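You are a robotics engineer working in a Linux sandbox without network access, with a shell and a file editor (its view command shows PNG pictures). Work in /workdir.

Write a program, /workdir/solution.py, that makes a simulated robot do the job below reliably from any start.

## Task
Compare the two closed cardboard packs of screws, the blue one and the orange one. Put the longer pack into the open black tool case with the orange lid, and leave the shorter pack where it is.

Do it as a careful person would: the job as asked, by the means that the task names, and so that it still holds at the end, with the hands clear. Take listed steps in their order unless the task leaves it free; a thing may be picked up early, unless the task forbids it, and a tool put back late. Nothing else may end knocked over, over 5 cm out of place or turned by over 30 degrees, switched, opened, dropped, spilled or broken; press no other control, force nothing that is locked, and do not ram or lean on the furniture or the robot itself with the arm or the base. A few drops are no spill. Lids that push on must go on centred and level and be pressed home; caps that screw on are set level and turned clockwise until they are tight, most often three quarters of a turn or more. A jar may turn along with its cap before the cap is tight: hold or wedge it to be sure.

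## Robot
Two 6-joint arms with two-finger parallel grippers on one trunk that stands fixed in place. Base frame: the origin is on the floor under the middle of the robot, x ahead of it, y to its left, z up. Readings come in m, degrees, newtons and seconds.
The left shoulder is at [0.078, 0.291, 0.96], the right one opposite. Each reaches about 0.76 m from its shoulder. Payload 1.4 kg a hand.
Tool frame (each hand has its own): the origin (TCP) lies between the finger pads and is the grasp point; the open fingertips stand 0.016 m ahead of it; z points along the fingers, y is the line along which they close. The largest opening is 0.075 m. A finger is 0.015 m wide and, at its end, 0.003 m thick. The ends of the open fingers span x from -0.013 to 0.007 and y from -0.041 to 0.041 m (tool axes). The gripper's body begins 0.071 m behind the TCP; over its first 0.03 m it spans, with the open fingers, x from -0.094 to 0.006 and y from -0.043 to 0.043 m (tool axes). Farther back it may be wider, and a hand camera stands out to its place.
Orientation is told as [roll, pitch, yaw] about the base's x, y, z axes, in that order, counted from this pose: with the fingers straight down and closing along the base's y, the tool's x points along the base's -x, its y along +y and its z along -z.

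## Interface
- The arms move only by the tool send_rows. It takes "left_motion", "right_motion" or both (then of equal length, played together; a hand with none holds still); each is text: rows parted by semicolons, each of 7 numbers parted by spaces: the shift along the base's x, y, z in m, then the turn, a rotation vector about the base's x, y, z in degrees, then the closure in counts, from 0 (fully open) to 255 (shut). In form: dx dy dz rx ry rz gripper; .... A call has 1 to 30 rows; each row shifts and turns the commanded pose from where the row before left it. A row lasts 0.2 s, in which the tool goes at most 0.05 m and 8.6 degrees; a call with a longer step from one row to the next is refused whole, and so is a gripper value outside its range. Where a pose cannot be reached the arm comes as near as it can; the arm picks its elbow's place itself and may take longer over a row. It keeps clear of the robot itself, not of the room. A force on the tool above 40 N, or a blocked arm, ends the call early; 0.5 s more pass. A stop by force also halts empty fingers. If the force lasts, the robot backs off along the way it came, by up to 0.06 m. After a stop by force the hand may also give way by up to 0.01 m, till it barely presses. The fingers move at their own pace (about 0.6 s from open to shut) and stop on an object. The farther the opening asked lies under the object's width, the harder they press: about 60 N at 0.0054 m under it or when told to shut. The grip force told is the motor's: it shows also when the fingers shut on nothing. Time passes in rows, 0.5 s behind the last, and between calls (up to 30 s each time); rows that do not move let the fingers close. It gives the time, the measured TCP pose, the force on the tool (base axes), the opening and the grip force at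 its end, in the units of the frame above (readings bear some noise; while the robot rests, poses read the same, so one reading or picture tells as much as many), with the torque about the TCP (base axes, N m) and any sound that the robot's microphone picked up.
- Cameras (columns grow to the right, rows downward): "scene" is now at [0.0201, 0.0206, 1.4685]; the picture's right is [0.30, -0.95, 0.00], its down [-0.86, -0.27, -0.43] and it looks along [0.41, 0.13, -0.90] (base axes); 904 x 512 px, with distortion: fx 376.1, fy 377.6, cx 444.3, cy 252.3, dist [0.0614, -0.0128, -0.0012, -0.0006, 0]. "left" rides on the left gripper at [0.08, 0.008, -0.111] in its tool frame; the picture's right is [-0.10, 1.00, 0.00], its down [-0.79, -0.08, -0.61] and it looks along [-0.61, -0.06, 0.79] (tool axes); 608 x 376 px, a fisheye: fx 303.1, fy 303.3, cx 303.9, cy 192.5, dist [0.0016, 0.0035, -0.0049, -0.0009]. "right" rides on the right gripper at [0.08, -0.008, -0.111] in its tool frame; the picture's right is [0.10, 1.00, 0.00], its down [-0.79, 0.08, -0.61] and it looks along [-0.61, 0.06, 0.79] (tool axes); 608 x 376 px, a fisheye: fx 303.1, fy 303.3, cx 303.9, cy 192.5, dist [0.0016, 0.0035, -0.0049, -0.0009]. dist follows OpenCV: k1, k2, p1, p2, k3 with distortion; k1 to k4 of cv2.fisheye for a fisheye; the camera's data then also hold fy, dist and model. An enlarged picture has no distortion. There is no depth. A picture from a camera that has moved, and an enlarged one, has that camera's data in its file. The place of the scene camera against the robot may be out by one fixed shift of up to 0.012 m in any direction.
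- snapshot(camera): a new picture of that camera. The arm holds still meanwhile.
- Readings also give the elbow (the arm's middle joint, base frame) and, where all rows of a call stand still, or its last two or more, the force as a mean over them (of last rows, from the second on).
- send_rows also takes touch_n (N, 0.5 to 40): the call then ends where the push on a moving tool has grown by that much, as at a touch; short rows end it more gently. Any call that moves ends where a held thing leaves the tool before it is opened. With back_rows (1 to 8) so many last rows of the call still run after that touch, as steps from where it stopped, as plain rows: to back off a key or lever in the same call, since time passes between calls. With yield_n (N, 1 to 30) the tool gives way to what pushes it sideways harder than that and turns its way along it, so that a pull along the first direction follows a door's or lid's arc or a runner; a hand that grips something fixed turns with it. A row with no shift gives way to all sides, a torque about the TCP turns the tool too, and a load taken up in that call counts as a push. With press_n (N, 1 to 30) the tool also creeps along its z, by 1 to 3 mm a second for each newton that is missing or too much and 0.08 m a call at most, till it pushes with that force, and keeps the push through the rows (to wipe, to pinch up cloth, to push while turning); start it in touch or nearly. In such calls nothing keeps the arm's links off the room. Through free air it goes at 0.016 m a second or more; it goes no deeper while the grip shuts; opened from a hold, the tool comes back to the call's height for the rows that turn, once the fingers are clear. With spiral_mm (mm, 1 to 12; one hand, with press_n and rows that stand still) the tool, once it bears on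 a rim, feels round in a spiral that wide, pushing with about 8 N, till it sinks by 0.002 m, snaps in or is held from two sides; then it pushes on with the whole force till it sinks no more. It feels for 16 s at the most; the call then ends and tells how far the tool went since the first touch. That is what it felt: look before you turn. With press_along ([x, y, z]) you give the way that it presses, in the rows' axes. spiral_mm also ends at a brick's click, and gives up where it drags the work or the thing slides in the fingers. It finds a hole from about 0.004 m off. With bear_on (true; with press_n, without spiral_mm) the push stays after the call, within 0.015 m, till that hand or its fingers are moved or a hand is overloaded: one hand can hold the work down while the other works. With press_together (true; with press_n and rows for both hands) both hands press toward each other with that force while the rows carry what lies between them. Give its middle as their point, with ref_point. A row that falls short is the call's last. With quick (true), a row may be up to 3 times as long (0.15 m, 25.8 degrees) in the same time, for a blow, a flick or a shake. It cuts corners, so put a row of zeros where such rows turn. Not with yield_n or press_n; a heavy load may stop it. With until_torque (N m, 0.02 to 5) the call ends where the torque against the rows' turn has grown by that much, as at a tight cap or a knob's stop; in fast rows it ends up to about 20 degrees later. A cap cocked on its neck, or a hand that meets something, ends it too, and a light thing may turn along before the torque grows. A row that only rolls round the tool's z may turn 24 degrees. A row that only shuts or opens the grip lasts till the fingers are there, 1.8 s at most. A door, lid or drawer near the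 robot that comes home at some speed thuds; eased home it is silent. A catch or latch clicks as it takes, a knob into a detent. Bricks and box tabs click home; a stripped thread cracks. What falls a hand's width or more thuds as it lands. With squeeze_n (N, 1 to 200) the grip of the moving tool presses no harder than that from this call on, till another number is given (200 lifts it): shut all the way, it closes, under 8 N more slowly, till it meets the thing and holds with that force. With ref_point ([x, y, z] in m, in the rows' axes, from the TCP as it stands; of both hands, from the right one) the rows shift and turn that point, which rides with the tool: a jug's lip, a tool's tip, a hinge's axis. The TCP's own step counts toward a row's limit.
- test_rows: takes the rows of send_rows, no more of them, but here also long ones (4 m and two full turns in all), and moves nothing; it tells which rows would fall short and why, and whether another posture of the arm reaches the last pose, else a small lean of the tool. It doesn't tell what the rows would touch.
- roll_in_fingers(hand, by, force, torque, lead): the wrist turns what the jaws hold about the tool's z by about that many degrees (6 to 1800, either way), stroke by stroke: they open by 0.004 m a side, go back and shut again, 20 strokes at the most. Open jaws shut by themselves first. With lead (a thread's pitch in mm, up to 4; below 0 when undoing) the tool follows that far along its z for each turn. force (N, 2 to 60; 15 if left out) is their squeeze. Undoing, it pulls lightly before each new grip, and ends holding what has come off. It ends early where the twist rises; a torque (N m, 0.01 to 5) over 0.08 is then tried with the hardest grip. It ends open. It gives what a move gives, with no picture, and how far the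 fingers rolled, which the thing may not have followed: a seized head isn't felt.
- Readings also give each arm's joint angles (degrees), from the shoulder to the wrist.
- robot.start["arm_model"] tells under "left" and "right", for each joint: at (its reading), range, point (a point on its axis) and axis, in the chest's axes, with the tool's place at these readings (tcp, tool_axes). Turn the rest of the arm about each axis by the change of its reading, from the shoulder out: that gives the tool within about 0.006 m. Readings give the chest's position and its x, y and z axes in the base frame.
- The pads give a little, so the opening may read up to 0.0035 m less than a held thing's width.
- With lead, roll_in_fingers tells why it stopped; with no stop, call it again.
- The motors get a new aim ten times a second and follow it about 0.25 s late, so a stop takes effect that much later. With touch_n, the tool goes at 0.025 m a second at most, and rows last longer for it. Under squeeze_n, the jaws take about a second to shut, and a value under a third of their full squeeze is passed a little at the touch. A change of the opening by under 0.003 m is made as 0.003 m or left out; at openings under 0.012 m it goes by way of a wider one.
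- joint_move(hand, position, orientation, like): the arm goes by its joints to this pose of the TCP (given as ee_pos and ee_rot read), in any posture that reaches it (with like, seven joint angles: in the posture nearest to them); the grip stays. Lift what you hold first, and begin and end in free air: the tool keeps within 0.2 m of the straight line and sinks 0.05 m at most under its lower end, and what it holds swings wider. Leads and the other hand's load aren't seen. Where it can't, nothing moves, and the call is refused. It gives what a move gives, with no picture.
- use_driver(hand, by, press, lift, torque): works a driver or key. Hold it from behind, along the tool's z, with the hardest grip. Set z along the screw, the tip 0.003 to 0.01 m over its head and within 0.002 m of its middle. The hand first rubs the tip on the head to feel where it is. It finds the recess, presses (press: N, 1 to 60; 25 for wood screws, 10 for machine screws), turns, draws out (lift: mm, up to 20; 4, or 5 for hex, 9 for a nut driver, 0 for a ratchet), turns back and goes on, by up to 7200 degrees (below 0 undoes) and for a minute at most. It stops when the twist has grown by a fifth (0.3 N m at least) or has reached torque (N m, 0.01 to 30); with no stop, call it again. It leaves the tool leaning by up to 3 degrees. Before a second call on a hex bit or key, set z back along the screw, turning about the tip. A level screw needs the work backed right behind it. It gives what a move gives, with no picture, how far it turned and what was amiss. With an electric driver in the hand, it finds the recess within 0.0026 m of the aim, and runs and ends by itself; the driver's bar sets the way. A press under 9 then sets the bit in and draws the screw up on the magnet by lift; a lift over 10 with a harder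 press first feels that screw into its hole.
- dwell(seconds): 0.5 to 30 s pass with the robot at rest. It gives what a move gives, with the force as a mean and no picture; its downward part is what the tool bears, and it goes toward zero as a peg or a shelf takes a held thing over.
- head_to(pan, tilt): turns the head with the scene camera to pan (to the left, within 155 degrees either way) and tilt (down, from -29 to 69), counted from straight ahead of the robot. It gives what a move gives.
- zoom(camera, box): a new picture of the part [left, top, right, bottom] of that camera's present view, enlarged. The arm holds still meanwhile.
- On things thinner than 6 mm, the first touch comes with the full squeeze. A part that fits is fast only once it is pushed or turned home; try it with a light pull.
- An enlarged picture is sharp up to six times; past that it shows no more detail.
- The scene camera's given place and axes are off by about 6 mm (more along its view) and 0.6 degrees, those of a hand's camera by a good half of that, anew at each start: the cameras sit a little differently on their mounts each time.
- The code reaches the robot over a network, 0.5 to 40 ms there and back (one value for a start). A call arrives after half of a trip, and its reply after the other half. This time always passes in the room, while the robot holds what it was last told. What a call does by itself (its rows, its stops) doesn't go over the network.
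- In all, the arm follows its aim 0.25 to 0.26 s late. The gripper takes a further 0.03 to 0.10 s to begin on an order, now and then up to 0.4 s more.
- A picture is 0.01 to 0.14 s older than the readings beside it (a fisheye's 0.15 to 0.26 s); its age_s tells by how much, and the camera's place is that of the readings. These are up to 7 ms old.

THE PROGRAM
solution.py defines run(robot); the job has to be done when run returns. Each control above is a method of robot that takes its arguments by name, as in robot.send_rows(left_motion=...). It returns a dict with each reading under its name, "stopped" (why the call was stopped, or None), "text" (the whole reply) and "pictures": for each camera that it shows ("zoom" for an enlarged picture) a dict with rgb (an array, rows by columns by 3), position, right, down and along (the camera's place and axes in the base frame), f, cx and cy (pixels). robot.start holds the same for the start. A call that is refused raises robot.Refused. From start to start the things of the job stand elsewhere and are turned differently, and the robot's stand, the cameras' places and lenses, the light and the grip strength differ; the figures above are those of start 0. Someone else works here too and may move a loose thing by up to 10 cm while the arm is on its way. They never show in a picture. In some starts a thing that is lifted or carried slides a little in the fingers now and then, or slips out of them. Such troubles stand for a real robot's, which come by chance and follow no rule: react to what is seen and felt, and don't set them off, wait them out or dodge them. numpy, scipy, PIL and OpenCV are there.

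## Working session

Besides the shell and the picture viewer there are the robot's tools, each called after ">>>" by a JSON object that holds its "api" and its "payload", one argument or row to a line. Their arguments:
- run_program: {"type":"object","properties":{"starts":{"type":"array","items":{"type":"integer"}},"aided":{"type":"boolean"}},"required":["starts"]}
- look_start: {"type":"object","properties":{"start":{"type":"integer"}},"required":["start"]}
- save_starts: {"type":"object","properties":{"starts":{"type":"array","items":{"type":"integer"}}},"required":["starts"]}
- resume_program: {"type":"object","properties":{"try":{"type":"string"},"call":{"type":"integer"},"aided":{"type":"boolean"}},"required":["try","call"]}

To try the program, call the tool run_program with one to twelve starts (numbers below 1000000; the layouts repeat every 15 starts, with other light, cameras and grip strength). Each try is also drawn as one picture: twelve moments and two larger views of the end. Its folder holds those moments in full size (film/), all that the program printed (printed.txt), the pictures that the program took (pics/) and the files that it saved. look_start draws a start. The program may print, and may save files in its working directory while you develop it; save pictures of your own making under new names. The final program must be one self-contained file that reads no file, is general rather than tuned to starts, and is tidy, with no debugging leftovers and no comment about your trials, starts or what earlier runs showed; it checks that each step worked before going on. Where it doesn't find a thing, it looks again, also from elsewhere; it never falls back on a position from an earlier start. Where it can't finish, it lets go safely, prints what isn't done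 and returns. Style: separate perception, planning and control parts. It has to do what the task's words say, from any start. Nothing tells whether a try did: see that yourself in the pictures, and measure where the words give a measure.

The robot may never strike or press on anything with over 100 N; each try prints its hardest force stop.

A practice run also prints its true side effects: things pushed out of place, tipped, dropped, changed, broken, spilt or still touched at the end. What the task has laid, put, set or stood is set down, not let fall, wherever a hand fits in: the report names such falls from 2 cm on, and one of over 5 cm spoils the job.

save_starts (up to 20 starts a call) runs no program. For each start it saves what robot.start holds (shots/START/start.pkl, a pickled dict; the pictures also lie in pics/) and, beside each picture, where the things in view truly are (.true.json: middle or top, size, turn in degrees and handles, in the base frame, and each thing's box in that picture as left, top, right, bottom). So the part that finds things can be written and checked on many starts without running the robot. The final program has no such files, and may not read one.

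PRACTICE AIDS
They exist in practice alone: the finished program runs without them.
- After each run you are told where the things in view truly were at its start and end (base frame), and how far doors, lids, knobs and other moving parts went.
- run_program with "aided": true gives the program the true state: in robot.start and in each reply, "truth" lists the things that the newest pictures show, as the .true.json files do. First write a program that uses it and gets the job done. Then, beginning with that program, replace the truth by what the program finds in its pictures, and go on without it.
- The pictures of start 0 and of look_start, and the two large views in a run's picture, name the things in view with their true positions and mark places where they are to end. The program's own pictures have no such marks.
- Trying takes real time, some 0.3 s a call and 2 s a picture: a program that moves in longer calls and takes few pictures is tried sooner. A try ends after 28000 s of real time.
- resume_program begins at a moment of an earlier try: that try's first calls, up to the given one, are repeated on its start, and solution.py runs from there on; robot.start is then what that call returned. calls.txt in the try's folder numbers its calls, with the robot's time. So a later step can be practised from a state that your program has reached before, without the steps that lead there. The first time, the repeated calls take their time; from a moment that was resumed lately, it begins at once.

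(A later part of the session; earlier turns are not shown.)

```bash
cd /workdir; cat parts/50_control.py
```

```text
# ======================================================================================
# Control
# ======================================================================================

SQUEEZE = 50.0
OPEN, SHUT = 0, 255
ROW_SHIFT, ROW_TURN, MOST_ROWS = 0.04, np.radians(7.5), 30


class Setback(Exception):
    """A step did not work, and things have to be looked at afresh."""


def read_pose(reply, hand):
    axes = Rotation.from_euler("xyz", reply[hand + "_ee_rot"], degrees=True).as_matrix()
    return Pose(np.array(reply[hand + "_ee_pos"], float), axes @ FINGERS_DOWN)


class Head:
    """The scene camera. Its pictures are shifted so that they agree with those of the hand that looked last."""

    def __init__(self, robot):
        self.robot, self.view, self.shift = robot, None, np.zeros(3)

    def placed(self, picture):
        view = View(picture)
        view.camera = view.camera.shifted(self.shift)
        return view

    def look(self, pan, tilt):
        self.robot.head_to(pan=pan, tilt=tilt)
        self.view = self.placed(self.robot.snapshot(camera="scene")["pictures"]["scene"])
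        return self.view

    def zoom(self, point, radius):
        """An enlarged picture of what lies round a point."""
        size = np.array([self.view.width, self.view.height])
        half = size * min(radius / self.view.pixel_size(point) / size[1], 0.49)
        middle = np.clip(self.view.project(point), half, size - half)
        box = [int(value) for value in np.concatenate([middle - half, middle + half])]
        return self.placed(self.robot.zoom(camera="scene", box=box)["pictures"]["zoom"])


class Hand:
    """An arm with its gripper and camera.

    The joints are soft and have friction, so the command is led ahead of the joints that are aimed at.
    """

    def __init__(self, robot, name):
        self.robot, self.name, self.arm = robot, name, Arm(name)
        self.reply, self.closure = robot.start, OPEN
        self.weight = 0.0           # what the hand is thought to bear
        self.lose_track()
        view, tool = View(robot.start["pictures"][name]), read_pose(robot.start, name)
        self.mount = tool.inverse() @ view.camera
        self.camera_shifts = [camera_offset(view, tool)]

    def lose_track(self):
        """At the start and after a stop, the robot's command lies only about where the arm stands."""
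        self.command = self.aim = self.joints
        self.anchored = False
        self.drag = np.zeros(6)     # the lead that overcomes friction
        self.borne = 0.0            # the weight that the command allows for
        self.trim = np.zeros(3)     # what the readings have shown to be missing beyond both

    def anchor(self):
        """Makes sure of the robot's command by giving it as a whole pose. Only for free air."""
        if self.anchored:
            return
        self.command = unlocked(self.command)
        tool = tool_pose(self.name, self.command)
        angles = Rotation.from_matrix(tool.R @ FINGERS_DOWN).as_euler("xyz", degrees=True)
        with suppress(self.robot.Refused):
            self.reply = self.robot.joint_move(hand=self.name, position=tool.p.tolist(), orientation=angles.tolist(),
                                               like=np.insert(self.command, 2, 0.0).tolist())
            self.anchored = not self.reply["stopped"]

    @property
    def joints(self):
        return np.delete(np.array(self.reply[self.name + "_joint angles"], float), 2)

    @property
    def tool(self):
        return read_pose(self.reply, self.name) @ self.arm.bias

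    @property
    def opening(self):
        return self.reply[self.name + "_opening"]

    def send(self, commands, **options):
        """Leads the command through these joint angles, a row each, and lets the arm come to rest."""
        commands = np.vstack([self.command, *commands, commands[-1], commands[-1]])
        for first in range(0, len(commands) - 1, MOST_ROWS):
            part = commands[first:first + MOST_ROWS + 1]
            tools = tool_pose(self.name, part)
            turns = Rotation.from_matrix(tools.R[1:] @ transposed(tools.R[:-1])).as_rotvec(degrees=True)
            rows = [" ".join(f"{value:.6f}" for value in row) + f" {self.closure}"
                    for row in np.hstack([np.diff(tools.p, axis=0), turns])]
            try:
                self.reply = self.robot.send_rows(**{self.name + "_motion": ";".join(rows)}, **options)
            except self.robot.Refused as refusal:
                self.aim = self.joints
                raise Setback(f"a move of the {self.name} arm was refused: {refusal}") from None
            self.command = part[-1]
            if self.reply["stopped"]:
                self.lose_track()
                raise Setback(f"the {self.name} arm {self.reply['stopped']}")

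    def paced(self, path, pace):
        """Rows along a path of joint angles that ease in and out; pace 1 is about the fastest that rows allow."""
        tools = tool_pose(self.name, path)
        steps = np.maximum.reduce([np.linalg.norm(np.diff(tools.p, axis=0), axis=1) / ROW_SHIFT,
                                   angle_between(tools.R[1:], tools.R[:-1]) / ROW_TURN,
                                   np.radians(np.abs(np.diff(path, axis=0)).max(1)) / (1.5 * ROW_TURN)])
        gone = np.concatenate([[0.0], np.cumsum(steps + 1e-9)])
        count = int(gone[-1] / pace) + 3
        speeds = np.minimum(np.minimum(np.arange(1, count + 1), np.arange(count, 0, -1)), 3.0)
        marks = np.cumsum(speeds) / speeds.sum() * gone[-1]
        return np.column_stack([np.interp(marks, gone, joint) for joint in path.T])

    def follow(self, path, pace=1.0):
        """Moves the joints along a path that begins at their present aim."""
        aims = self.paced(path, pace)
        weights = np.linspace(self.borne, self.weight, len(aims) + 1)[1:, None]
        commands = aims + weights * give(self.name, aims)
        for aim, command in zip(aims, commands):
            self.drag = np.clip(self.drag + 8.0 * (aim - self.aim), -FRICTION, FRICTION)
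            self.aim = aim
            command += self.drag
        self.borne = self.weight
        self.send(np.clip(unlocked(commands), JOINT_LOW + 1.0, JOINT_HIGH - 1.0))

    def glide(self, tool, pace=0.4):
        """A straight move. Gives what is left between the tool and that pose."""
        start, end = self.arm.tool(self.aim), self.arm.within_reach(tool.shifted(self.trim))
        share = np.linspace(0, 1, 12)[:, None]
        twist = Rotation.from_matrix(end.R @ start.R.T).as_rotvec()
        self.follow(self.arm.solve(start.nudged(share * (end.p - start.p), share * twist))[0], pace)
        return tool.p - self.tool.p

    def creep(self, tool, way, step, slack):
        """Comes to a pose in steps along a direction, and keeps to that line by the readings.

        Tells whether it got there: it stops where something holds the tool back by more than slack.
        """
        self.trim = self.arm.tool(self.aim).p - self.tool.p
        distance = max((tool.p - self.tool.p) @ way, 1e-6)
        for left in np.linspace(distance, 0.0, int(distance / step) + 2)[1:]:
            miss = self.glide(tool.shifted(-left * way), 0.2)
            if miss @ way > slack:
                return False
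            self.trim = self.trim + 0.6 * (miss - (miss @ way) * way)
        return True

    def bear(self, weight):
        """Takes up this weight, or hands it over, without moving from where the arm stands."""
        self.weight, self.aim, self.drag, self.trim = weight, self.joints, np.zeros(6), np.zeros(3)
        self.send(np.linspace(self.command, unlocked(self.aim + weight * give(self.name, self.aim)), 6)[1:])
        self.borne = weight

    def weigh(self):
        """Corrects the weight by how far the tool hangs below its aim. Only for free air."""
        aimed = self.arm.tool(self.aim).p[2]
        each_newton = self.arm.tool(self.aim + give(self.name, self.aim)).p[2] - aimed
        self.weight = float(np.clip(self.borne + (aimed - self.tool.p[2]) / each_newton, 0.0, 14.0))

    def ease_off(self):
        """Hands the weight over to what lies below, so that the hand stays where it is when it lets go."""
        for _ in range(3):
            height = self.tool.p[2]
            self.bear(0.0)
            if self.tool.p[2] > height - 0.004:
                return

    def shut(self):
        self.closure = SHUT
        self.send([self.command] * 5, squeeze_n=SQUEEZE)

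    def open(self):
        self.closure, self.weight = OPEN, 0.0
        self.send([self.command] * 2)

    def wait(self):
        self.reply = self.robot.dwell(seconds=1.0)

    def look(self):
        """A picture from the hand's camera and the tool's pose, both placed by all that is known of the hand."""
        view = View(self.robot.snapshot(camera=self.name)["pictures"][self.name])
        tool = view.camera @ self.mount.inverse() @ self.arm.bias
        view.camera = tool @ self.mount
        if self.opening > FULL_OPENING - 0.001 and len(self.camera_shifts) < 3:
            self.camera_shifts.append(camera_offset(view, tool))
        view.camera = view.camera.shifted(tool.R @ np.median(self.camera_shifts, axis=0))
        view.ignore_hand(tool, self.opening)
        return view, tool
```

```bash
cd /workdir; cat parts/60_job.py
```

```text
# ======================================================================================
# The job
# ======================================================================================

HEAD_AIMS = ((10, 58), (35, 66), (-20, 55), (10, 42))
COARSE, FINE = (0.012, 0.05), (0.004, 0.015)    # how far things and hand may be from where they are thought to be
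PACK_DENSITY = 1500.0                           # a first guess; the arm weighs the pack once it has lifted it
MOST_TRIES = 12


class Job:
    """Works through the steps, and checks each."""

    def __init__(self, robot):
        self.head, self.scene = Head(robot), Scene()
        self.hands = {name: Hand(robot, name) for name in SIDE}
        self.hand = None            # the hand that is out of its parking place
        self.load = None            # the held pack, in that hand's tool frame
        self.aligned = None         # the hand whose readings the things' places agree with
        self.relayed = False

    @property
    def site(self):
        return Site(self.scene.pack, self.scene.case, self.scene.other)

    @property
    def carrying(self):
        return self.load is not None

    def held(self, tool):
        return Box(tool @ self.load.pose, self.load.half)

    # ---- moving about

    def clear_the_view(self):
        for hand in self.hands.values():
            with suppress(Setback):
                hand.glide(hand.tool.shifted(0.09 * UP), 0.8)
                hand.follow(np.linspace(hand.aim, PARKED, 12))

    def travel(self, hand, joints):
        if self.hand not in (None, hand):
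            self.park()
        hand.anchor()
        path = plan_route(hand.arm, self.scene.obstacles(self.carrying), hand.aim, joints, self.load)
        if path is None:
            raise Setback(f"the {hand.name} arm has no clear way")
        self.hand, hand.trim = hand, np.zeros(3)
        hand.follow(path, 0.6 if self.carrying else 1.0)

    def travel_to(self, hand, tool):
        self.travel(hand, hand.arm.solve(hand.arm.within_reach(tool))[0])

    def rise(self):
        """Takes the hand straight up till it, and what it holds, is clear of its surroundings."""
        case, tool = self.scene.case, self.hand.tool
        if case is None:
            return
        bottom = foot(self.held(tool))[2] if self.carrying else tool.p[2] - 0.02
        clear = Case.HEIGHT + OVER_RIM if case.body().distance(tool.p) < 0.03 else 0.1
        if bottom < case.table_z + clear - 0.008:
            self.hand.glide(tool.shifted((case.table_z + clear - bottom) * UP), 0.3)

    def park(self):
        if self.hand is not None:
            self.rise()
            self.travel(self.hand, PARKED)
            self.hand = None

    # ---- looking

    def align(self, view, tool):
        """Corrects the things' places, the hand's bias and the picture's camera by that picture."""
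        hand = self.hand
        fit = self.scene.align(view, tool, FINE if self.aligned is hand else COARSE, self.carrying)
        if fit is None:
            return
        shift, twist = fit
        true_tool = tool.nudged(np.zeros(3), twist)
        hand.arm = replace(hand.arm, bias=hand.arm.bias @ tool.inverse() @ true_tool)
        view.camera = true_tool @ tool.inverse() @ view.camera
        self.aligned, self.head.shift = hand, self.head.shift + shift

    def hand_view(self):
        view, tool = self.hand.look()
        self.scene.case = self.scene.case or find_case(view)
        if self.scene.case is not None:
            self.align(view, tool)
        return view

    def hand_views(self, near=None):
        """Pictures from the hands' cameras: of a box from near by, and then of the table from above."""
        hands = list(self.hands.values())
        if near is not None:
            hands.sort(key=lambda hand: np.linalg.norm(arm_base(hand.name) - near.centre))
            for hand in hands:
                tool = plan_view(hand.arm, hand.mount, self.scene.obstacles(False), near.corners()[1::2])
                if tool is not None:
                    self.travel_to(hand, tool)
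                    yield self.hand_view()
        for hand, joints in itertools.product(hands, LOOKOUTS):
            self.travel(hand, joints)
            yield self.hand_view()

    def watch_case(self, aim=HEAD_AIMS[0]):
        """Looks for the case with the head. Tells whether it stands elsewhere than was known."""
        def past_the_arm(view):
            if self.hand is not None:
                view.ignore_balls(*self.hand.arm.balls(self.hand.joints))
            if self.carrying:
                view.ignore_box(self.held(self.hand.tool))
            return view

        known = self.scene.case
        case = find_case(past_the_arm(self.head.look(*aim)), known)
        if case is None:
            return False
        case, _ = refit_case(past_the_arm(self.head.zoom(case.pose.p + 0.15 * UP, 0.36)), case, 0.01, 0.02)
        if known is not None and np.abs(case.body().corners() - known.body().corners())[:, :2].max() < 0.025:
            return False
        self.scene.case, self.aligned = case, None
        return True

    def survey(self):
        """Finds the case, measures both packs and chooses the longer one."""
        scene = self.scene
        for aim in HEAD_AIMS:
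            self.watch_case(aim)
            for colour in COLOURS if scene.case is not None else ():
                for top, *_ in painted_tops(self.head.view, colour, scene.case):
                    if colour not in scene.packs:
                        scene.measure(self.head.zoom(top, 0.12), colour)
            if len(scene.packs) == 2:
                break
        else:
            for view in self.hand_views():
                for colour in COLOURS if scene.case is not None else ():
                    scene.measure(view, colour)
                if len(scene.packs) == 2:
                    break
            else:
                raise Setback("the case and both packs were not all found")
        print("Lengths:", ", ".join(f"{colour} {2000 * scene.packs[colour].half[0]:.0f} mm" for colour in COLOURS))
        scene.compare()

    def review(self):
        """Finds the case and the packs again: with the head, or else with a hand."""
        self.aligned = None
        self.watch_case()
        for radius in (0.2, 0.4):
            if self.scene.relocate(self.head.zoom(self.scene.pack.centre, radius + 0.02), radius):
                return
        if not any(self.scene.relocate(view, 0.5) for view in self.hand_views(self.scene.pack)):
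            raise Setback("the pack is nowhere to be seen")

    def watch_pack(self):
        """Looks at the resting pack with the hand. Gives how far its corners are from where they were expected."""
        view = self.hand_view()
        expected = self.scene.pack
        if not self.scene.relocate(view, MOST_MOVED):
            raise Setback("the pack is not where it was")
        return np.abs(expected.distance(self.scene.pack.corners())).max()

    def watch_load(self):
        """Looks at how the pack lies in the fingers and, past it, at the other things."""
        view, tool = self.hand.look()
        pack = upright(held_pack(view, self.scene.colour, tool, self.held(tool)) or self.held(tool))
        self.scene.packs[self.scene.colour] = pack
        self.load = Box(tool.inverse() @ pack.pose, pack.half)
        view.ignore_box(pack)
        self.align(view, tool)

    # ---- picking

    def choose(self, pickers):
        here, home = foot(self.scene.pack), self.scene.home
        rests = [here] if np.linalg.norm((here - home)[:2]) < 0.02 else [home, here]
        arms = {name: hand.arm for name, hand in self.hands.items()}
        plan = choose_plan(arms, pickers, self.site, rests, 0.0 if self.relayed else ROOMY / 2)
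        if plan is None:
            raise Setback("no hand can take the pack where it lies")
        return plan

    def approach(self):
        """Brings the better placed hand before the pack, and plans anew by what it sees."""
        plan = self.choose(SIDE)
        for may_swap in (True, False):
            hand = self.hands[plan.hand]
            self.travel_to(hand, plan_look(hand.arm, self.site, self.scene.pack.pose @ plan.grip))
            self.watch_pack()
            plan = self.choose(SIDE if may_swap else [hand.name])
            if plan.hand == hand.name:
                break
        if plan.margin < TOO_TIGHT:
            raise Setback("neither arm has the room to bring the pack into the case")
        return plan

    def grasp(self, grip):
        """Brings the fingers round the pack, looking twice on the way, and shuts them."""
        hand, scene = self.hand, self.scene
        clear = poised(grip, scene.pack.half)
        self.travel_to(hand, scene.pack.pose @ grip @ offset(0, 0, -clear - 0.02))
        for back in (clear, 0.0):
            if self.watch_pack() > 0.012:
                raise Setback("the pack has moved")
            tool = scene.pack.pose @ grip @ offset(0, 0, -back)
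            if not hand.creep(tool, tool.R[:, 2], 0.009, 0.009):
                raise Setback(f"the {hand.name} hand met something on its way to the pack")
        self.load = Box(hand.tool.inverse() @ scene.pack.pose, scene.pack.half)
        hand.shut()
        self.expect_held()

    def lift(self):
        self.hand.bear(9.81 * PACK_DENSITY * np.prod(2 * self.load.half))
        self.hand.glide(self.hand.tool.shifted(LIFT * UP), 0.25)
        self.expect_held()
        self.hand.weigh()
        self.watch_load()

    def is_held(self):
        return self.hand.opening > 2 * self.load.half.min() - 0.012

    def expect_held(self):
        if not self.is_held():
            raise Setback("the pack is not in the fingers")

    # ---- placing

    def hover_over(self, goal):
        hand, tool = self.hand, self.site.hover(goal) @ self.load.pose.inverse()
        if np.linalg.norm(tool.p - hand.tool.p) > 0.015 or angle_between(tool.R, hand.tool.R) > 0.1:
            self.travel_to(hand, tool)
            hand.weigh()
        hand.glide(tool, 0.3)
        self.expect_held()

    def set_down(self, goal, highest=0.022):
        """Lowers the pack from over the goal till it is borne and lets go, unless that is too high above the goal."""
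        hand, tool = self.hand, goal @ self.load.pose.inverse()
        if hand.creep(tool.shifted(0.016 * UP), -UP, 0.025, 0.014):
            hand.creep(tool.shifted(-0.025 * UP), -UP, 0.005, 0.007)
        self.expect_held()
        if hand.tool.p[2] > tool.p[2] + highest:
            return False
        hand.ease_off()
        pack, self.load = self.held(hand.tool), None
        self.scene.note_release(pack, foot(pack)[2])
        hand.open()
        return True

    def hover_over_case(self):
        plan = plan_spot(self.hand.arm, self.site, self.load.pose.inverse())
        if plan.margin < TOO_TIGHT:
            raise Setback("the pack does not fit into the case as it is held")
        self.hover_over(plan.goal)
        return plan.goal

    def put_into_case(self):
        self.watch_case()
        for _ in range(3):
            self.hover_over_case()
            if not self.watch_case():
                self.watch_load()
                if self.set_down(self.hover_over_case()):
                    return
                self.rise()
        raise Setback("the way into the case is not clear")

    def put_at_rest(self, goal, highest=0.022):
        self.hover_over(goal)
        self.watch_load()
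        self.hover_over(goal)
        if not self.set_down(goal, highest):
            raise Setback("the resting place is not clear")

    # ---- the whole

    def carry(self):
        """Takes the pack into the case, or to where the other hand can take it, and looks at how it lies."""
        plan = self.approach()
        self.grasp(plan.grip)
        self.lift()
        if plan.into_case:
            self.put_into_case()
        else:
            self.put_at_rest(plan.goal)
            self.relayed = True
        self.rise()
        self.scene.relocate(self.hand_view(), 0.06)

    def withdraw(self, highest=0.022):
        """Parks the working hand. A pack that it still holds goes back to where it first lay."""
        if self.carrying:
            self.hand.wait()
            if self.is_held():
                self.rise()
                plan = plan_spot(self.hand.arm, self.site, self.load.pose.inverse(), self.scene.home)
                self.put_at_rest(plan.goal, highest)
            else:
                self.scene.note_release(self.held(self.hand.tool), self.scene.case.table_z)
                self.load = None
        if self.hand is not None and self.hand.closure != OPEN:
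            self.hand.open()
        self.park()

    def work(self):
        """Tells whether the longer pack ended in the case."""
        self.clear_the_view()
        for _ in range(MOST_TRIES):
            try:
                self.withdraw()
                if self.scene.colour is None:
                    self.survey()
                elif not self.scene.fresh:
                    self.review()
                if self.scene.in_case():
                    self.park()
                    return True
                self.carry()
            except Setback as setback:
                print("Setback:", setback)
                self.scene.fresh = False
        with suppress(Setback):
            self.withdraw(highest=np.inf)
        return False


def run(robot):
    job = Job(robot)
    if job.work():
        print(f"Done: the {job.scene.colour} pack is the longer one and lies in the case.")
    else:
        print("Not done: the longer pack was not seen to lie in the case.")
```

```bash
cd /workdir; cat parts/40_planning.py parts/20_kinematics.py
```

```text
# ======================================================================================
# Planning
# ======================================================================================

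PARKED = np.array([-25.0, 15.0, 90.0, 70.0, 90.0, 0.0])
LOOKOUTS = np.array([[swing, 25.0, 95.0, 75.0, 90.0, 0.0] for swing in (0.0, 35.0)])
LOOK_BACK, NEAR_BACK = 0.13, 0.075   # how far before the grasp the hand stops to look
LIFT = 0.05
OVER_RIM = 0.025
ROOMY = 0.014                       # more room than this is hardly worth anything
TOO_TIGHT = -0.006                  # with less room than this, a plan is not tried
DETOUR = 0.006                      # how much more room a relay to the other hand has to win


def link_balls(hand):
    """Balls (x, y, z, radius) that cover upper arm, forearm, wrist and open hand, each in its link's frame."""
    upper = [(0, 0, z, 0.05) for z in (0.1, 0.16, 0.21)]
    fore = [(-0.06, 0, z, 0.036) for z in np.linspace(0.06, 0.21, 6)] + [(0, 0, 0, 0.055)]
    wrist = [(0, -0.012, 0, 0.033), (0, 0.012, 0, 0.033), (-0.025, 0, 0.04, 0.034),
             (-0.055, 0, 0.074, 0.034), (-0.08, 0, 0.074, 0.034)]
    across = (-0.005, -0.031, -0.057, -0.083)
    finger = [(-0.001, 0.0385, 0.01, 0.007), (-0.008, 0.0405, -0.008, 0.012), (-0.006, 0.0445, -0.03, 0.013),
              (-0.035, 0.0445, -0.028, 0.012)] + [(x, 0.0535, -0.054, 0.014) for x in across]
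    tool = [(x, side * y, z, r) for x, y, z, r in finger for side in (-1, 1)]
    tool += [(x, y, -0.073, 0.014) for x in across for y in (-0.031, 0, 0.031)]
    tool += [(-0.044, 0, z, 0.031) for z in (-0.105, -0.135, -0.165)] + [(-0.083, 0, -0.095, 0.017)]
    tool += [(x, 0.005 * SIDE[hand], -0.12, 0.011) for x in (0.0, 0.02, 0.04, 0.06)]
    tool += [(0.086, 0.009 * SIDE[hand], -0.119, 0.017)]
    return [np.array(balls, float) for balls in (upper, fore, wrist, tool)]


LINK_BALLS = {hand: link_balls(hand) for hand in SIDE}


def room(centres, radii, obstacles):
    """The least gap between sets of balls and the obstacles."""
    points = np.ascontiguousarray(centres.reshape(-1, 3).T, np.float32)
    least = np.full(points.shape[1], np.inf, np.float32)
    for box in obstacles:
        axes, centre, half = (np.float32(a) for a in (box.pose.R.T, box.centre[:, None], box.half[:, None]))
        out = np.abs(axes @ (points - centre)) - half
        gap = np.sqrt((np.maximum(out, 0) ** 2).sum(0)) + np.minimum(out.max(0), 0)
        least = np.minimum(least, gap)
    return (least.reshape(centres.shape[:-1]) - radii).min(-1).astype(float)


def pack_room(pose, half, obstacles):
    """The least gap between a pack at these poses and the obstacles."""
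    lattice = np.array(list(itertools.product(np.linspace(-1, 1, 5), (-1, 0, 1), (-1, 1))))
    return room(pose.apply(lattice * half), 0.0, obstacles)


def joint_room(joints):
    """How many degrees the joints are from their limits and the upper arm from the trunk's plate."""
    plate = np.interp(joints[..., 0], [45, 58, 70, 90], [118, 103, 100, 98]) - joints[..., 1]
    return np.minimum(np.minimum(joints - JOINT_LOW, JOINT_HIGH - joints).min(-1), plate)


@dataclass(frozen=True)
class Arm:
    """What is known of an arm. The bias leads from the tool as it is read to the tool as it truly stands."""
    hand: str
    bias: Pose = offset(0, 0, 0)

    def tool(self, joints):
        return tool_pose(self.hand, joints) @ self.bias

    def solve(self, tool):
        return solve_joints(self.hand, tool @ self.bias.inverse())

    def balls(self, joints):
        upper, fore, wrist, tool = links(self.hand, joints)
        frames = upper, fore, tool @ self.bias @ tool.inverse() @ wrist, tool @ self.bias
        balls = LINK_BALLS[self.hand]
        return (np.concatenate([frame.apply(b[:, :3]) for frame, b in zip(frames, balls)], -2),
                np.concatenate([b[:, 3] for b in balls]))

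    def margin(self, tool, obstacles):
        """The room that tool poses leave to the obstacles and, in like measure, to the arm's limits."""
        joints, slack = self.solve(tool)
        reach = np.interp(slack, [-1.0, 0.0015, 0.004, 0.014], [-1.0, 0.0, ROOMY, 0.03])
        return np.minimum.reduce([room(*self.balls(joints), obstacles), reach, 0.005 * joint_room(joints)])

    def bearing(self, point):
        away = point - arm_base(self.hand)
        return np.arctan2(away[1], away[0])

    def leaning(self, tool, angles):
        """The pose, turned about its TCP so that the fingers point farther outward by each of these angles."""
        return tool.nudged(np.zeros((len(angles), 3)), np.outer(-angles, turn(2, self.bearing(tool.p))[:, 1]))

    def within_reach(self, tool):
        """The pose, leaning outward by as little as keeps the elbow bent."""
        poses = self.leaning(tool, np.linspace(0.0, 0.15, 60))
        return poses[np.argmax(np.minimum(self.solve(poses)[1], 0.003))]


@dataclass(frozen=True)
class Site:
    """The pack that is to be moved, and what stands round it."""
    pack: Box
    case: Case
    other: Box

    def standing(self):
        return self.case.solids() + [self.other]

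    def obstacles(self):
        return self.standing() + [self.case.table()]

    def hover(self, goal):
        """The pack's poses straight over these ones, clear of the case's rim if they are in it."""
        inside = self.case.body().distance(goal.p) < 0
        over_rim = self.case.table_z + Case.HEIGHT + OVER_RIM - lowest(goal, self.pack.half)
        return goal.shifted(np.where(inside, np.maximum(over_rim, LIFT), LIFT)[..., None] * UP)


@dataclass(frozen=True)
class Plan:
    """One carry: which hand, its pose in the pack's frame, and the pack's pose where it is let go."""
    hand: str
    grip: Pose
    goal: Pose
    into_case: bool
    margin: float
    merit: float


def worth(margin):
    return np.interp(margin, [-1.0, ROOMY, 0.03], [-1.0, ROOMY, 0.019])


GRIP_BOUNDS = [(-0.35, 1.0), (-0.012, 0.012), (0.015, 0.023)]


def grip_headings(arm, pack):
    """The ways round in which the fingers fit over the pack and the wrist can turn to it."""
    yaw = heading_of(pack.pose) - arm.bearing(pack.centre)
    return [k * np.pi / 2 for k in range(4)
            if 2 * pack.half[1 - k % 2] < FULL_OPENING - 0.008 and np.cos(yaw + k * np.pi / 2) > -0.35]


def make_grip(half, heading, tilt, along, depth):
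    """A grip from above, leaning about the line of the pads, and what speaks against it."""
    place = np.stack([along, 0 * along, half[2] - depth], -1)
    grip = level_pose(np.zeros(3), heading) @ Pose(place, turn(1, -tilt) @ FINGERS_DOWN)
    return grip, 0.15 * np.abs(along) + 0.2 * (GRIP_BOUNDS[2][1] - depth) + 0.002 * np.abs(tilt - 0.2)


def pick_margin(arm, site, grasp):
    stops = [grasp, grasp @ offset(0, 0, -0.03), grasp @ offset(0, 0, -NEAR_BACK), grasp.shifted(LIFT * UP)]
    return arm.margin(stacked(stops), site.obstacles()).min(0)


def put_margin(arm, site, grip, goal):
    rise = site.hover(goal).p - goal.p
    stops = stacked([goal.shifted(share * rise) for share in (0, 0.2, 0.4, 0.7, 1)])
    return np.minimum(arm.margin(stops @ grip, site.obstacles()).min(0),
                      pack_room(stops[::4], site.pack.half, site.standing()).min(0))


def spot_bounds(arm, site, rest=None):
    x, y = (Case.HALF_X - 0.04, Case.HALF_Y - 0.04) if rest is None else (0.005, 0.005)
    bearing = arm.bearing(site.case.pose.p if rest is None else rest)
    return [(-x, x), (-y, y), (bearing - 1.9, bearing + 1.9), (-0.1, 0.1), (-0.36, 0.36)]


def make_spot(site, heading, x, y, yaw, roll, pitch, rest=None):
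    """A pose in which the pack touches the case's floor or a resting place, and what speaks against it:
    it has to tip down if it leans."""
    ground = site.case.pose.p + Case.WALL * UP if rest is None else rest
    axes = turn(2, yaw) @ turn(1, pitch) @ turn(0, roll) @ turn(2, -heading)
    height = np.abs(axes[..., 2, :]) @ site.pack.half
    place = ground + np.stack([x, y, height], -1) @ site.case.pose.R.T
    return Pose(place, axes), 0.22 * (height - site.pack.half[2]) + 0.005 * np.abs(roll)


def poised(grip, half):
    """How far before a grip the fingertips are still clear of the pack's top."""
    return (half[2] - grip.p[2] + 0.017) / -grip.R[2, 2] + 0.008


def direct(arm, site, heading, x):
    """The carry into the case that the values of grip and spot describe."""
    grip, awkward = make_grip(site.pack.half, heading, *x[:3])
    goal, leaning = make_spot(site, heading, *x[3:])
    margin = np.minimum(pick_margin(arm, site, site.pack.pose @ grip), put_margin(arm, site, grip, goal))
    return Plan(arm.hand, grip, goal, True, margin, worth(margin) - awkward - leaning)


def plan_direct(arm, site, heading):
    """The best grip, and spot in the case, for one hand."""
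    bounds = GRIP_BOUNDS + spot_bounds(arm, site)
    return direct(arm, site, heading, best_of(lambda *x: direct(arm, site, heading, x).merit, bounds))


def plan_relay(giver, taker, site, heading, rest):
    """The giver sets the pack down over a resting place, turned so that the taker can put it into the case."""
    def plan(yaw, *x):
        place = rest + site.pack.half[2] * UP + np.zeros(np.shape(yaw) + (3,))
        goal = Pose(place, turn(2, yaw - heading))
        grip, awkward = make_grip(site.pack.half, heading, *x[:3])
        margin = np.minimum(pick_margin(giver, site, site.pack.pose @ grip), put_margin(giver, site, grip, goal))
        then = direct(taker, replace(site, pack=Box(goal, site.pack.half)), heading, x[3:])
        merit = then.merit + 0.5 * (worth(margin) - worth(1.0) - awkward) - 0.001 * np.abs(yaw - bearing)
        return Plan(giver.hand, grip, goal, False, np.minimum(margin, then.margin), merit - DETOUR)

    bearing = taker.bearing(rest)
    bounds = [(bearing - 1.2, bearing + 1.2)] + 2 * GRIP_BOUNDS + spot_bounds(taker, site)
    return plan(*best_of(lambda *x: plan(*x).merit, bounds, rounds=160))


def choose_plan(arms, pickers, site, rests, enough):
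    """The next carry: straight into the case if a hand has enough room for that, else maybe a turn for the other."""
    ways = [(arms[hand], heading) for hand in pickers for heading in grip_headings(arms[hand], site.pack)
            if can_pick(arms[hand], site, heading)]
    plans = [plan_direct(arm, site, heading) for arm, heading in ways]
    if not any(plan.margin > enough for plan in plans):
        plans += [plan_relay(arm, arms[OTHER[arm.hand]], site, heading, rest) for arm, heading in ways for rest in rests]
    return max(plans, key=lambda plan: plan.merit, default=None)


def can_pick(arm, site, heading):
    tilts = np.linspace(*GRIP_BOUNDS[0], 30)
    grips, _ = make_grip(site.pack.half, heading, tilts, 0 * tilts, 0 * tilts + GRIP_BOUNDS[2][0])
    return pick_margin(arm, site, site.pack.pose @ grips).max() > 0


def plan_spot(arm, site, grip, rest=None):
    """The best spot in the case, or at a resting place, for a pack that is already held."""
    ahead = np.cross(grip.R[:, 1], UP)
    heading = np.round(np.arctan2(ahead[1], ahead[0]) / (np.pi / 2)) * np.pi / 2

    def plan(*x):
        goal, leaning = make_spot(site, heading, *x, rest)
        margin = put_margin(arm, site, grip, goal)
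        return Plan(arm.hand, grip, goal, rest is None, margin, worth(margin) - leaning)

    return plan(*best_of(lambda *x: plan(*x).merit, spot_bounds(arm, site, rest), crowd=160))


def plan_look(arm, site, grasp):
    """A tool pose before the grasp from which the hand's camera shows the pack and its surroundings."""
    too_flat = max(np.arccos(-grasp.R[2, 2]) - 0.45, 0.0)
    looks = stacked([steeper @ offset(0, 0, -back) for back in np.linspace(LOOK_BACK, NEAR_BACK, 7)
                     for steeper in arm.leaning(grasp, np.linspace(-too_flat, 0.0, 4))])
    return looks[np.argmax(np.minimum(arm.margin(looks, site.obstacles()), 0.028))]


def plan_view(arm, mount, obstacles, points):
    """A tool pose from which the hand's camera shows these points above its fingers; or None."""
    middle = points.mean(0)
    sight = mount.R @ turn(0, 0.25) @ UP

    def poses(heading, tilt, sideways, distance):
        axes = turn(2, heading) @ turn(1, -tilt) @ turn(0, sideways) @ FINGERS_DOWN
        return Pose(middle + 0 * axes[..., 0], axes) @ Pose(-mount.p - np.multiply.outer(distance, sight), np.eye(3))

    def merit(*x):
        tools = poses(*x)
        eyes = (tools @ mount).p[..., None, :]
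        hidden = np.any([box.grown(0.01).hides(eyes, points) for box in obstacles], axis=0).mean(-1)
        return 5 * arm.margin(tools, obstacles) - 0.1 * hidden - 0.1 * np.abs(x[3] - 0.3) - 0.01 * np.abs(x[1:3]).sum(0)

    bearing = arm.bearing(middle)
    tool = poses(*best_of(merit, [(bearing - 1.2, bearing + 1.2), (-0.6, 0.8), (-0.5, 0.5), (0.22, 0.55)], 40, 100))
    return tool if arm.margin(tool, obstacles) > 0.02 else None


def plan_route(arm, obstacles, start, end, load=None):
    """A smooth path of joint angles that keeps the arm and its load (a box in the tool's frame) clear; or None."""
    share = np.linspace(0, 1, 31)[:, None]

    def gaps(path):
        gap = room(*arm.balls(path), obstacles)
        if load is not None:
            gap = np.minimum(gap, pack_room(arm.tool(path) @ load.pose, load.half, obstacles))
        return gap

    def path_of(*x):
        bends = np.zeros(np.shape(x[0]) + (2, 1, 6))
        bends[..., 0, :4] = np.stack(x, -1).reshape(np.shape(x[0]) + (2, 4))
        return (start + share * (end - start)
                + 3 * share * (1 - share) * ((1 - share) * bends[..., 0, :, :] + share * bends[..., 1, :, :]))

    def shortfall(path):
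        tcp = arm.tool(path).p
        from_ends = np.linalg.norm(tcp[..., None, :] - arm.tool(ends).p, axis=-1)
        wanted = np.minimum((end_gaps - 0.002 + 0.25 * from_ends).min(-1), 0.035)
        beyond = np.maximum(min(joint_room(ends).min(), 1.0) - joint_room(path), 0.0)
        return (np.maximum(wanted - gaps(path), 0.0) + 0.005 * beyond).max(-1)

    def merit(*x):
        path = path_of(*x)
        length = np.linalg.norm(np.diff(arm.tool(path).p, axis=-2), axis=-1).sum(-1)
        return -length - 0.002 * np.abs(np.diff(path, axis=-2)).sum((-1, -2)) - 30 * shortfall(path)

    ends = np.array([start, end])
    end_gaps = gaps(ends)
    path = path_of(*np.zeros(8))
    if shortfall(path) > 0:
        path = path_of(*best_of(merit, [(-60, 60)] * 8, rounds=45, crowd=96))
    return path if gaps(path).min() > min(end_gaps.min() - 0.006, 0.005) else None
# --------------------------------------------------------------------------------------
# The arms. Joints, from the shoulder out: swing, shoulder, elbow, wrist pitch, wrist yaw, roll.

SIDE = {"left": 1.0, "right": -1.0}
OTHER = {"left": "right", "right": "left"}
JOINT_LOW = np.array([-75.0, -40.0, 14.0, -88.0, 2.0, -118.0])
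JOINT_HIGH = np.array([75.0, 118.0, 175.0, 88.0, 178.0, 118.0])
STRAIGHTEST = 23.5      # an arm that is led to its full stretch moves unpredictably
STIFFNESS = np.radians([80.0, 80.0, 80.0, 10.0, 10.0, 10.0])    # N m for each degree that a joint trails its command
FRICTION = np.array([0.18, 0.82, 0.2, 0.2, 0.28, 0.27])         # degrees that a joint trails by friction
SHOULDER_OUT, UPPER_ARM, WRIST = 0.02, 0.264, 0.074
FOREARM = np.array([-0.06, 0.0, 0.245])
HAND = np.array([0.044, 0.0, 0.1663])
FULL_OPENING = 0.075


def arm_base(hand):
    return np.array([0.06, 0.3 * SIDE[hand], 0.96])


def links(hand, joints):
    """The frames of upper arm, forearm, wrist and tool."""
    q, side = np.radians(joints), SIDE[hand]
    swing = turn(2, -side * q[..., 0])
    upper = Pose(arm_base(hand) + SHOULDER_OUT * swing[..., 0], swing @ turn(1, q[..., 1]))
    fore = upper @ Pose(UPPER_ARM * UP, turn(1, q[..., 2]))
    wrist = fore @ Pose(FOREARM, turn(1, q[..., 3]))
    roll = wrist @ Pose(WRIST * UP, turn(0, side * (np.pi / 2 - q[..., 4])) @ turn(2, -side * q[..., 5]))
    return upper, fore, wrist, roll @ offset(*HAND)


def tool_pose(hand, joints):
    return links(hand, joints)[3]


def give(hand, joints):
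    """The degrees by which the joints have to be led for each newton that hangs on the tool."""
    heights = tool_pose(hand, joints[..., None, :] + 0.1 * np.eye(7, 6)).p[..., 2]
    return (heights[..., :6] - heights[..., 6:]) / np.radians(0.1) / STIFFNESS


def solve_joints(hand, tool):
    """The joints for tool poses, and by how much the arm could stretch farther (below 0: out of reach)."""
    side = SIDE[hand]
    point = tool.p - tool.R @ HAND - arm_base(hand)
    swing = np.arctan2(point[..., 1], point[..., 0])
    m = turn(2, -swing) @ tool.R
    pitch = np.arctan2(m[..., 0, 2], m[..., 2, 2]) % (2 * np.pi)
    yaw = np.arcsin(np.clip(-m[..., 1, 2], -1.0, 1.0))
    roll = np.arctan2(m[..., 1, 0], m[..., 1, 1])
    out = np.hypot(point[..., 0], point[..., 1]) - SHOULDER_OUT - WRIST * np.sin(pitch)
    up = point[..., 2] - WRIST * np.cos(pitch)
    span, fore = np.hypot(out, up), np.linalg.norm(FOREARM)
    bend = np.arccos(np.clip((span ** 2 - UPPER_ARM ** 2 - fore ** 2) / (2 * UPPER_ARM * fore), -1.0, 1.0))
    shoulder = np.arctan2(out, up) - np.arctan2(fore * np.sin(bend), UPPER_ARM + fore * np.cos(bend))
    elbow = bend + np.arctan2(-FOREARM[0], FOREARM[2])
    q = [-side * swing, shoulder, elbow, pitch - shoulder - elbow, np.pi / 2 - side * yaw, -side * roll]
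    return unlocked(np.degrees(np.stack(q, -1))), UPPER_ARM + fore - span


def unlocked(joints):
    """The joints with a stretched elbow bent a little, which leaves the tool all but where it was."""
    return joints + np.maximum(STRAIGHTEST - joints[..., 2:3], 0.0) * [0.0, -0.49, 1.0, -0.51, 0.0, 0.0]
```

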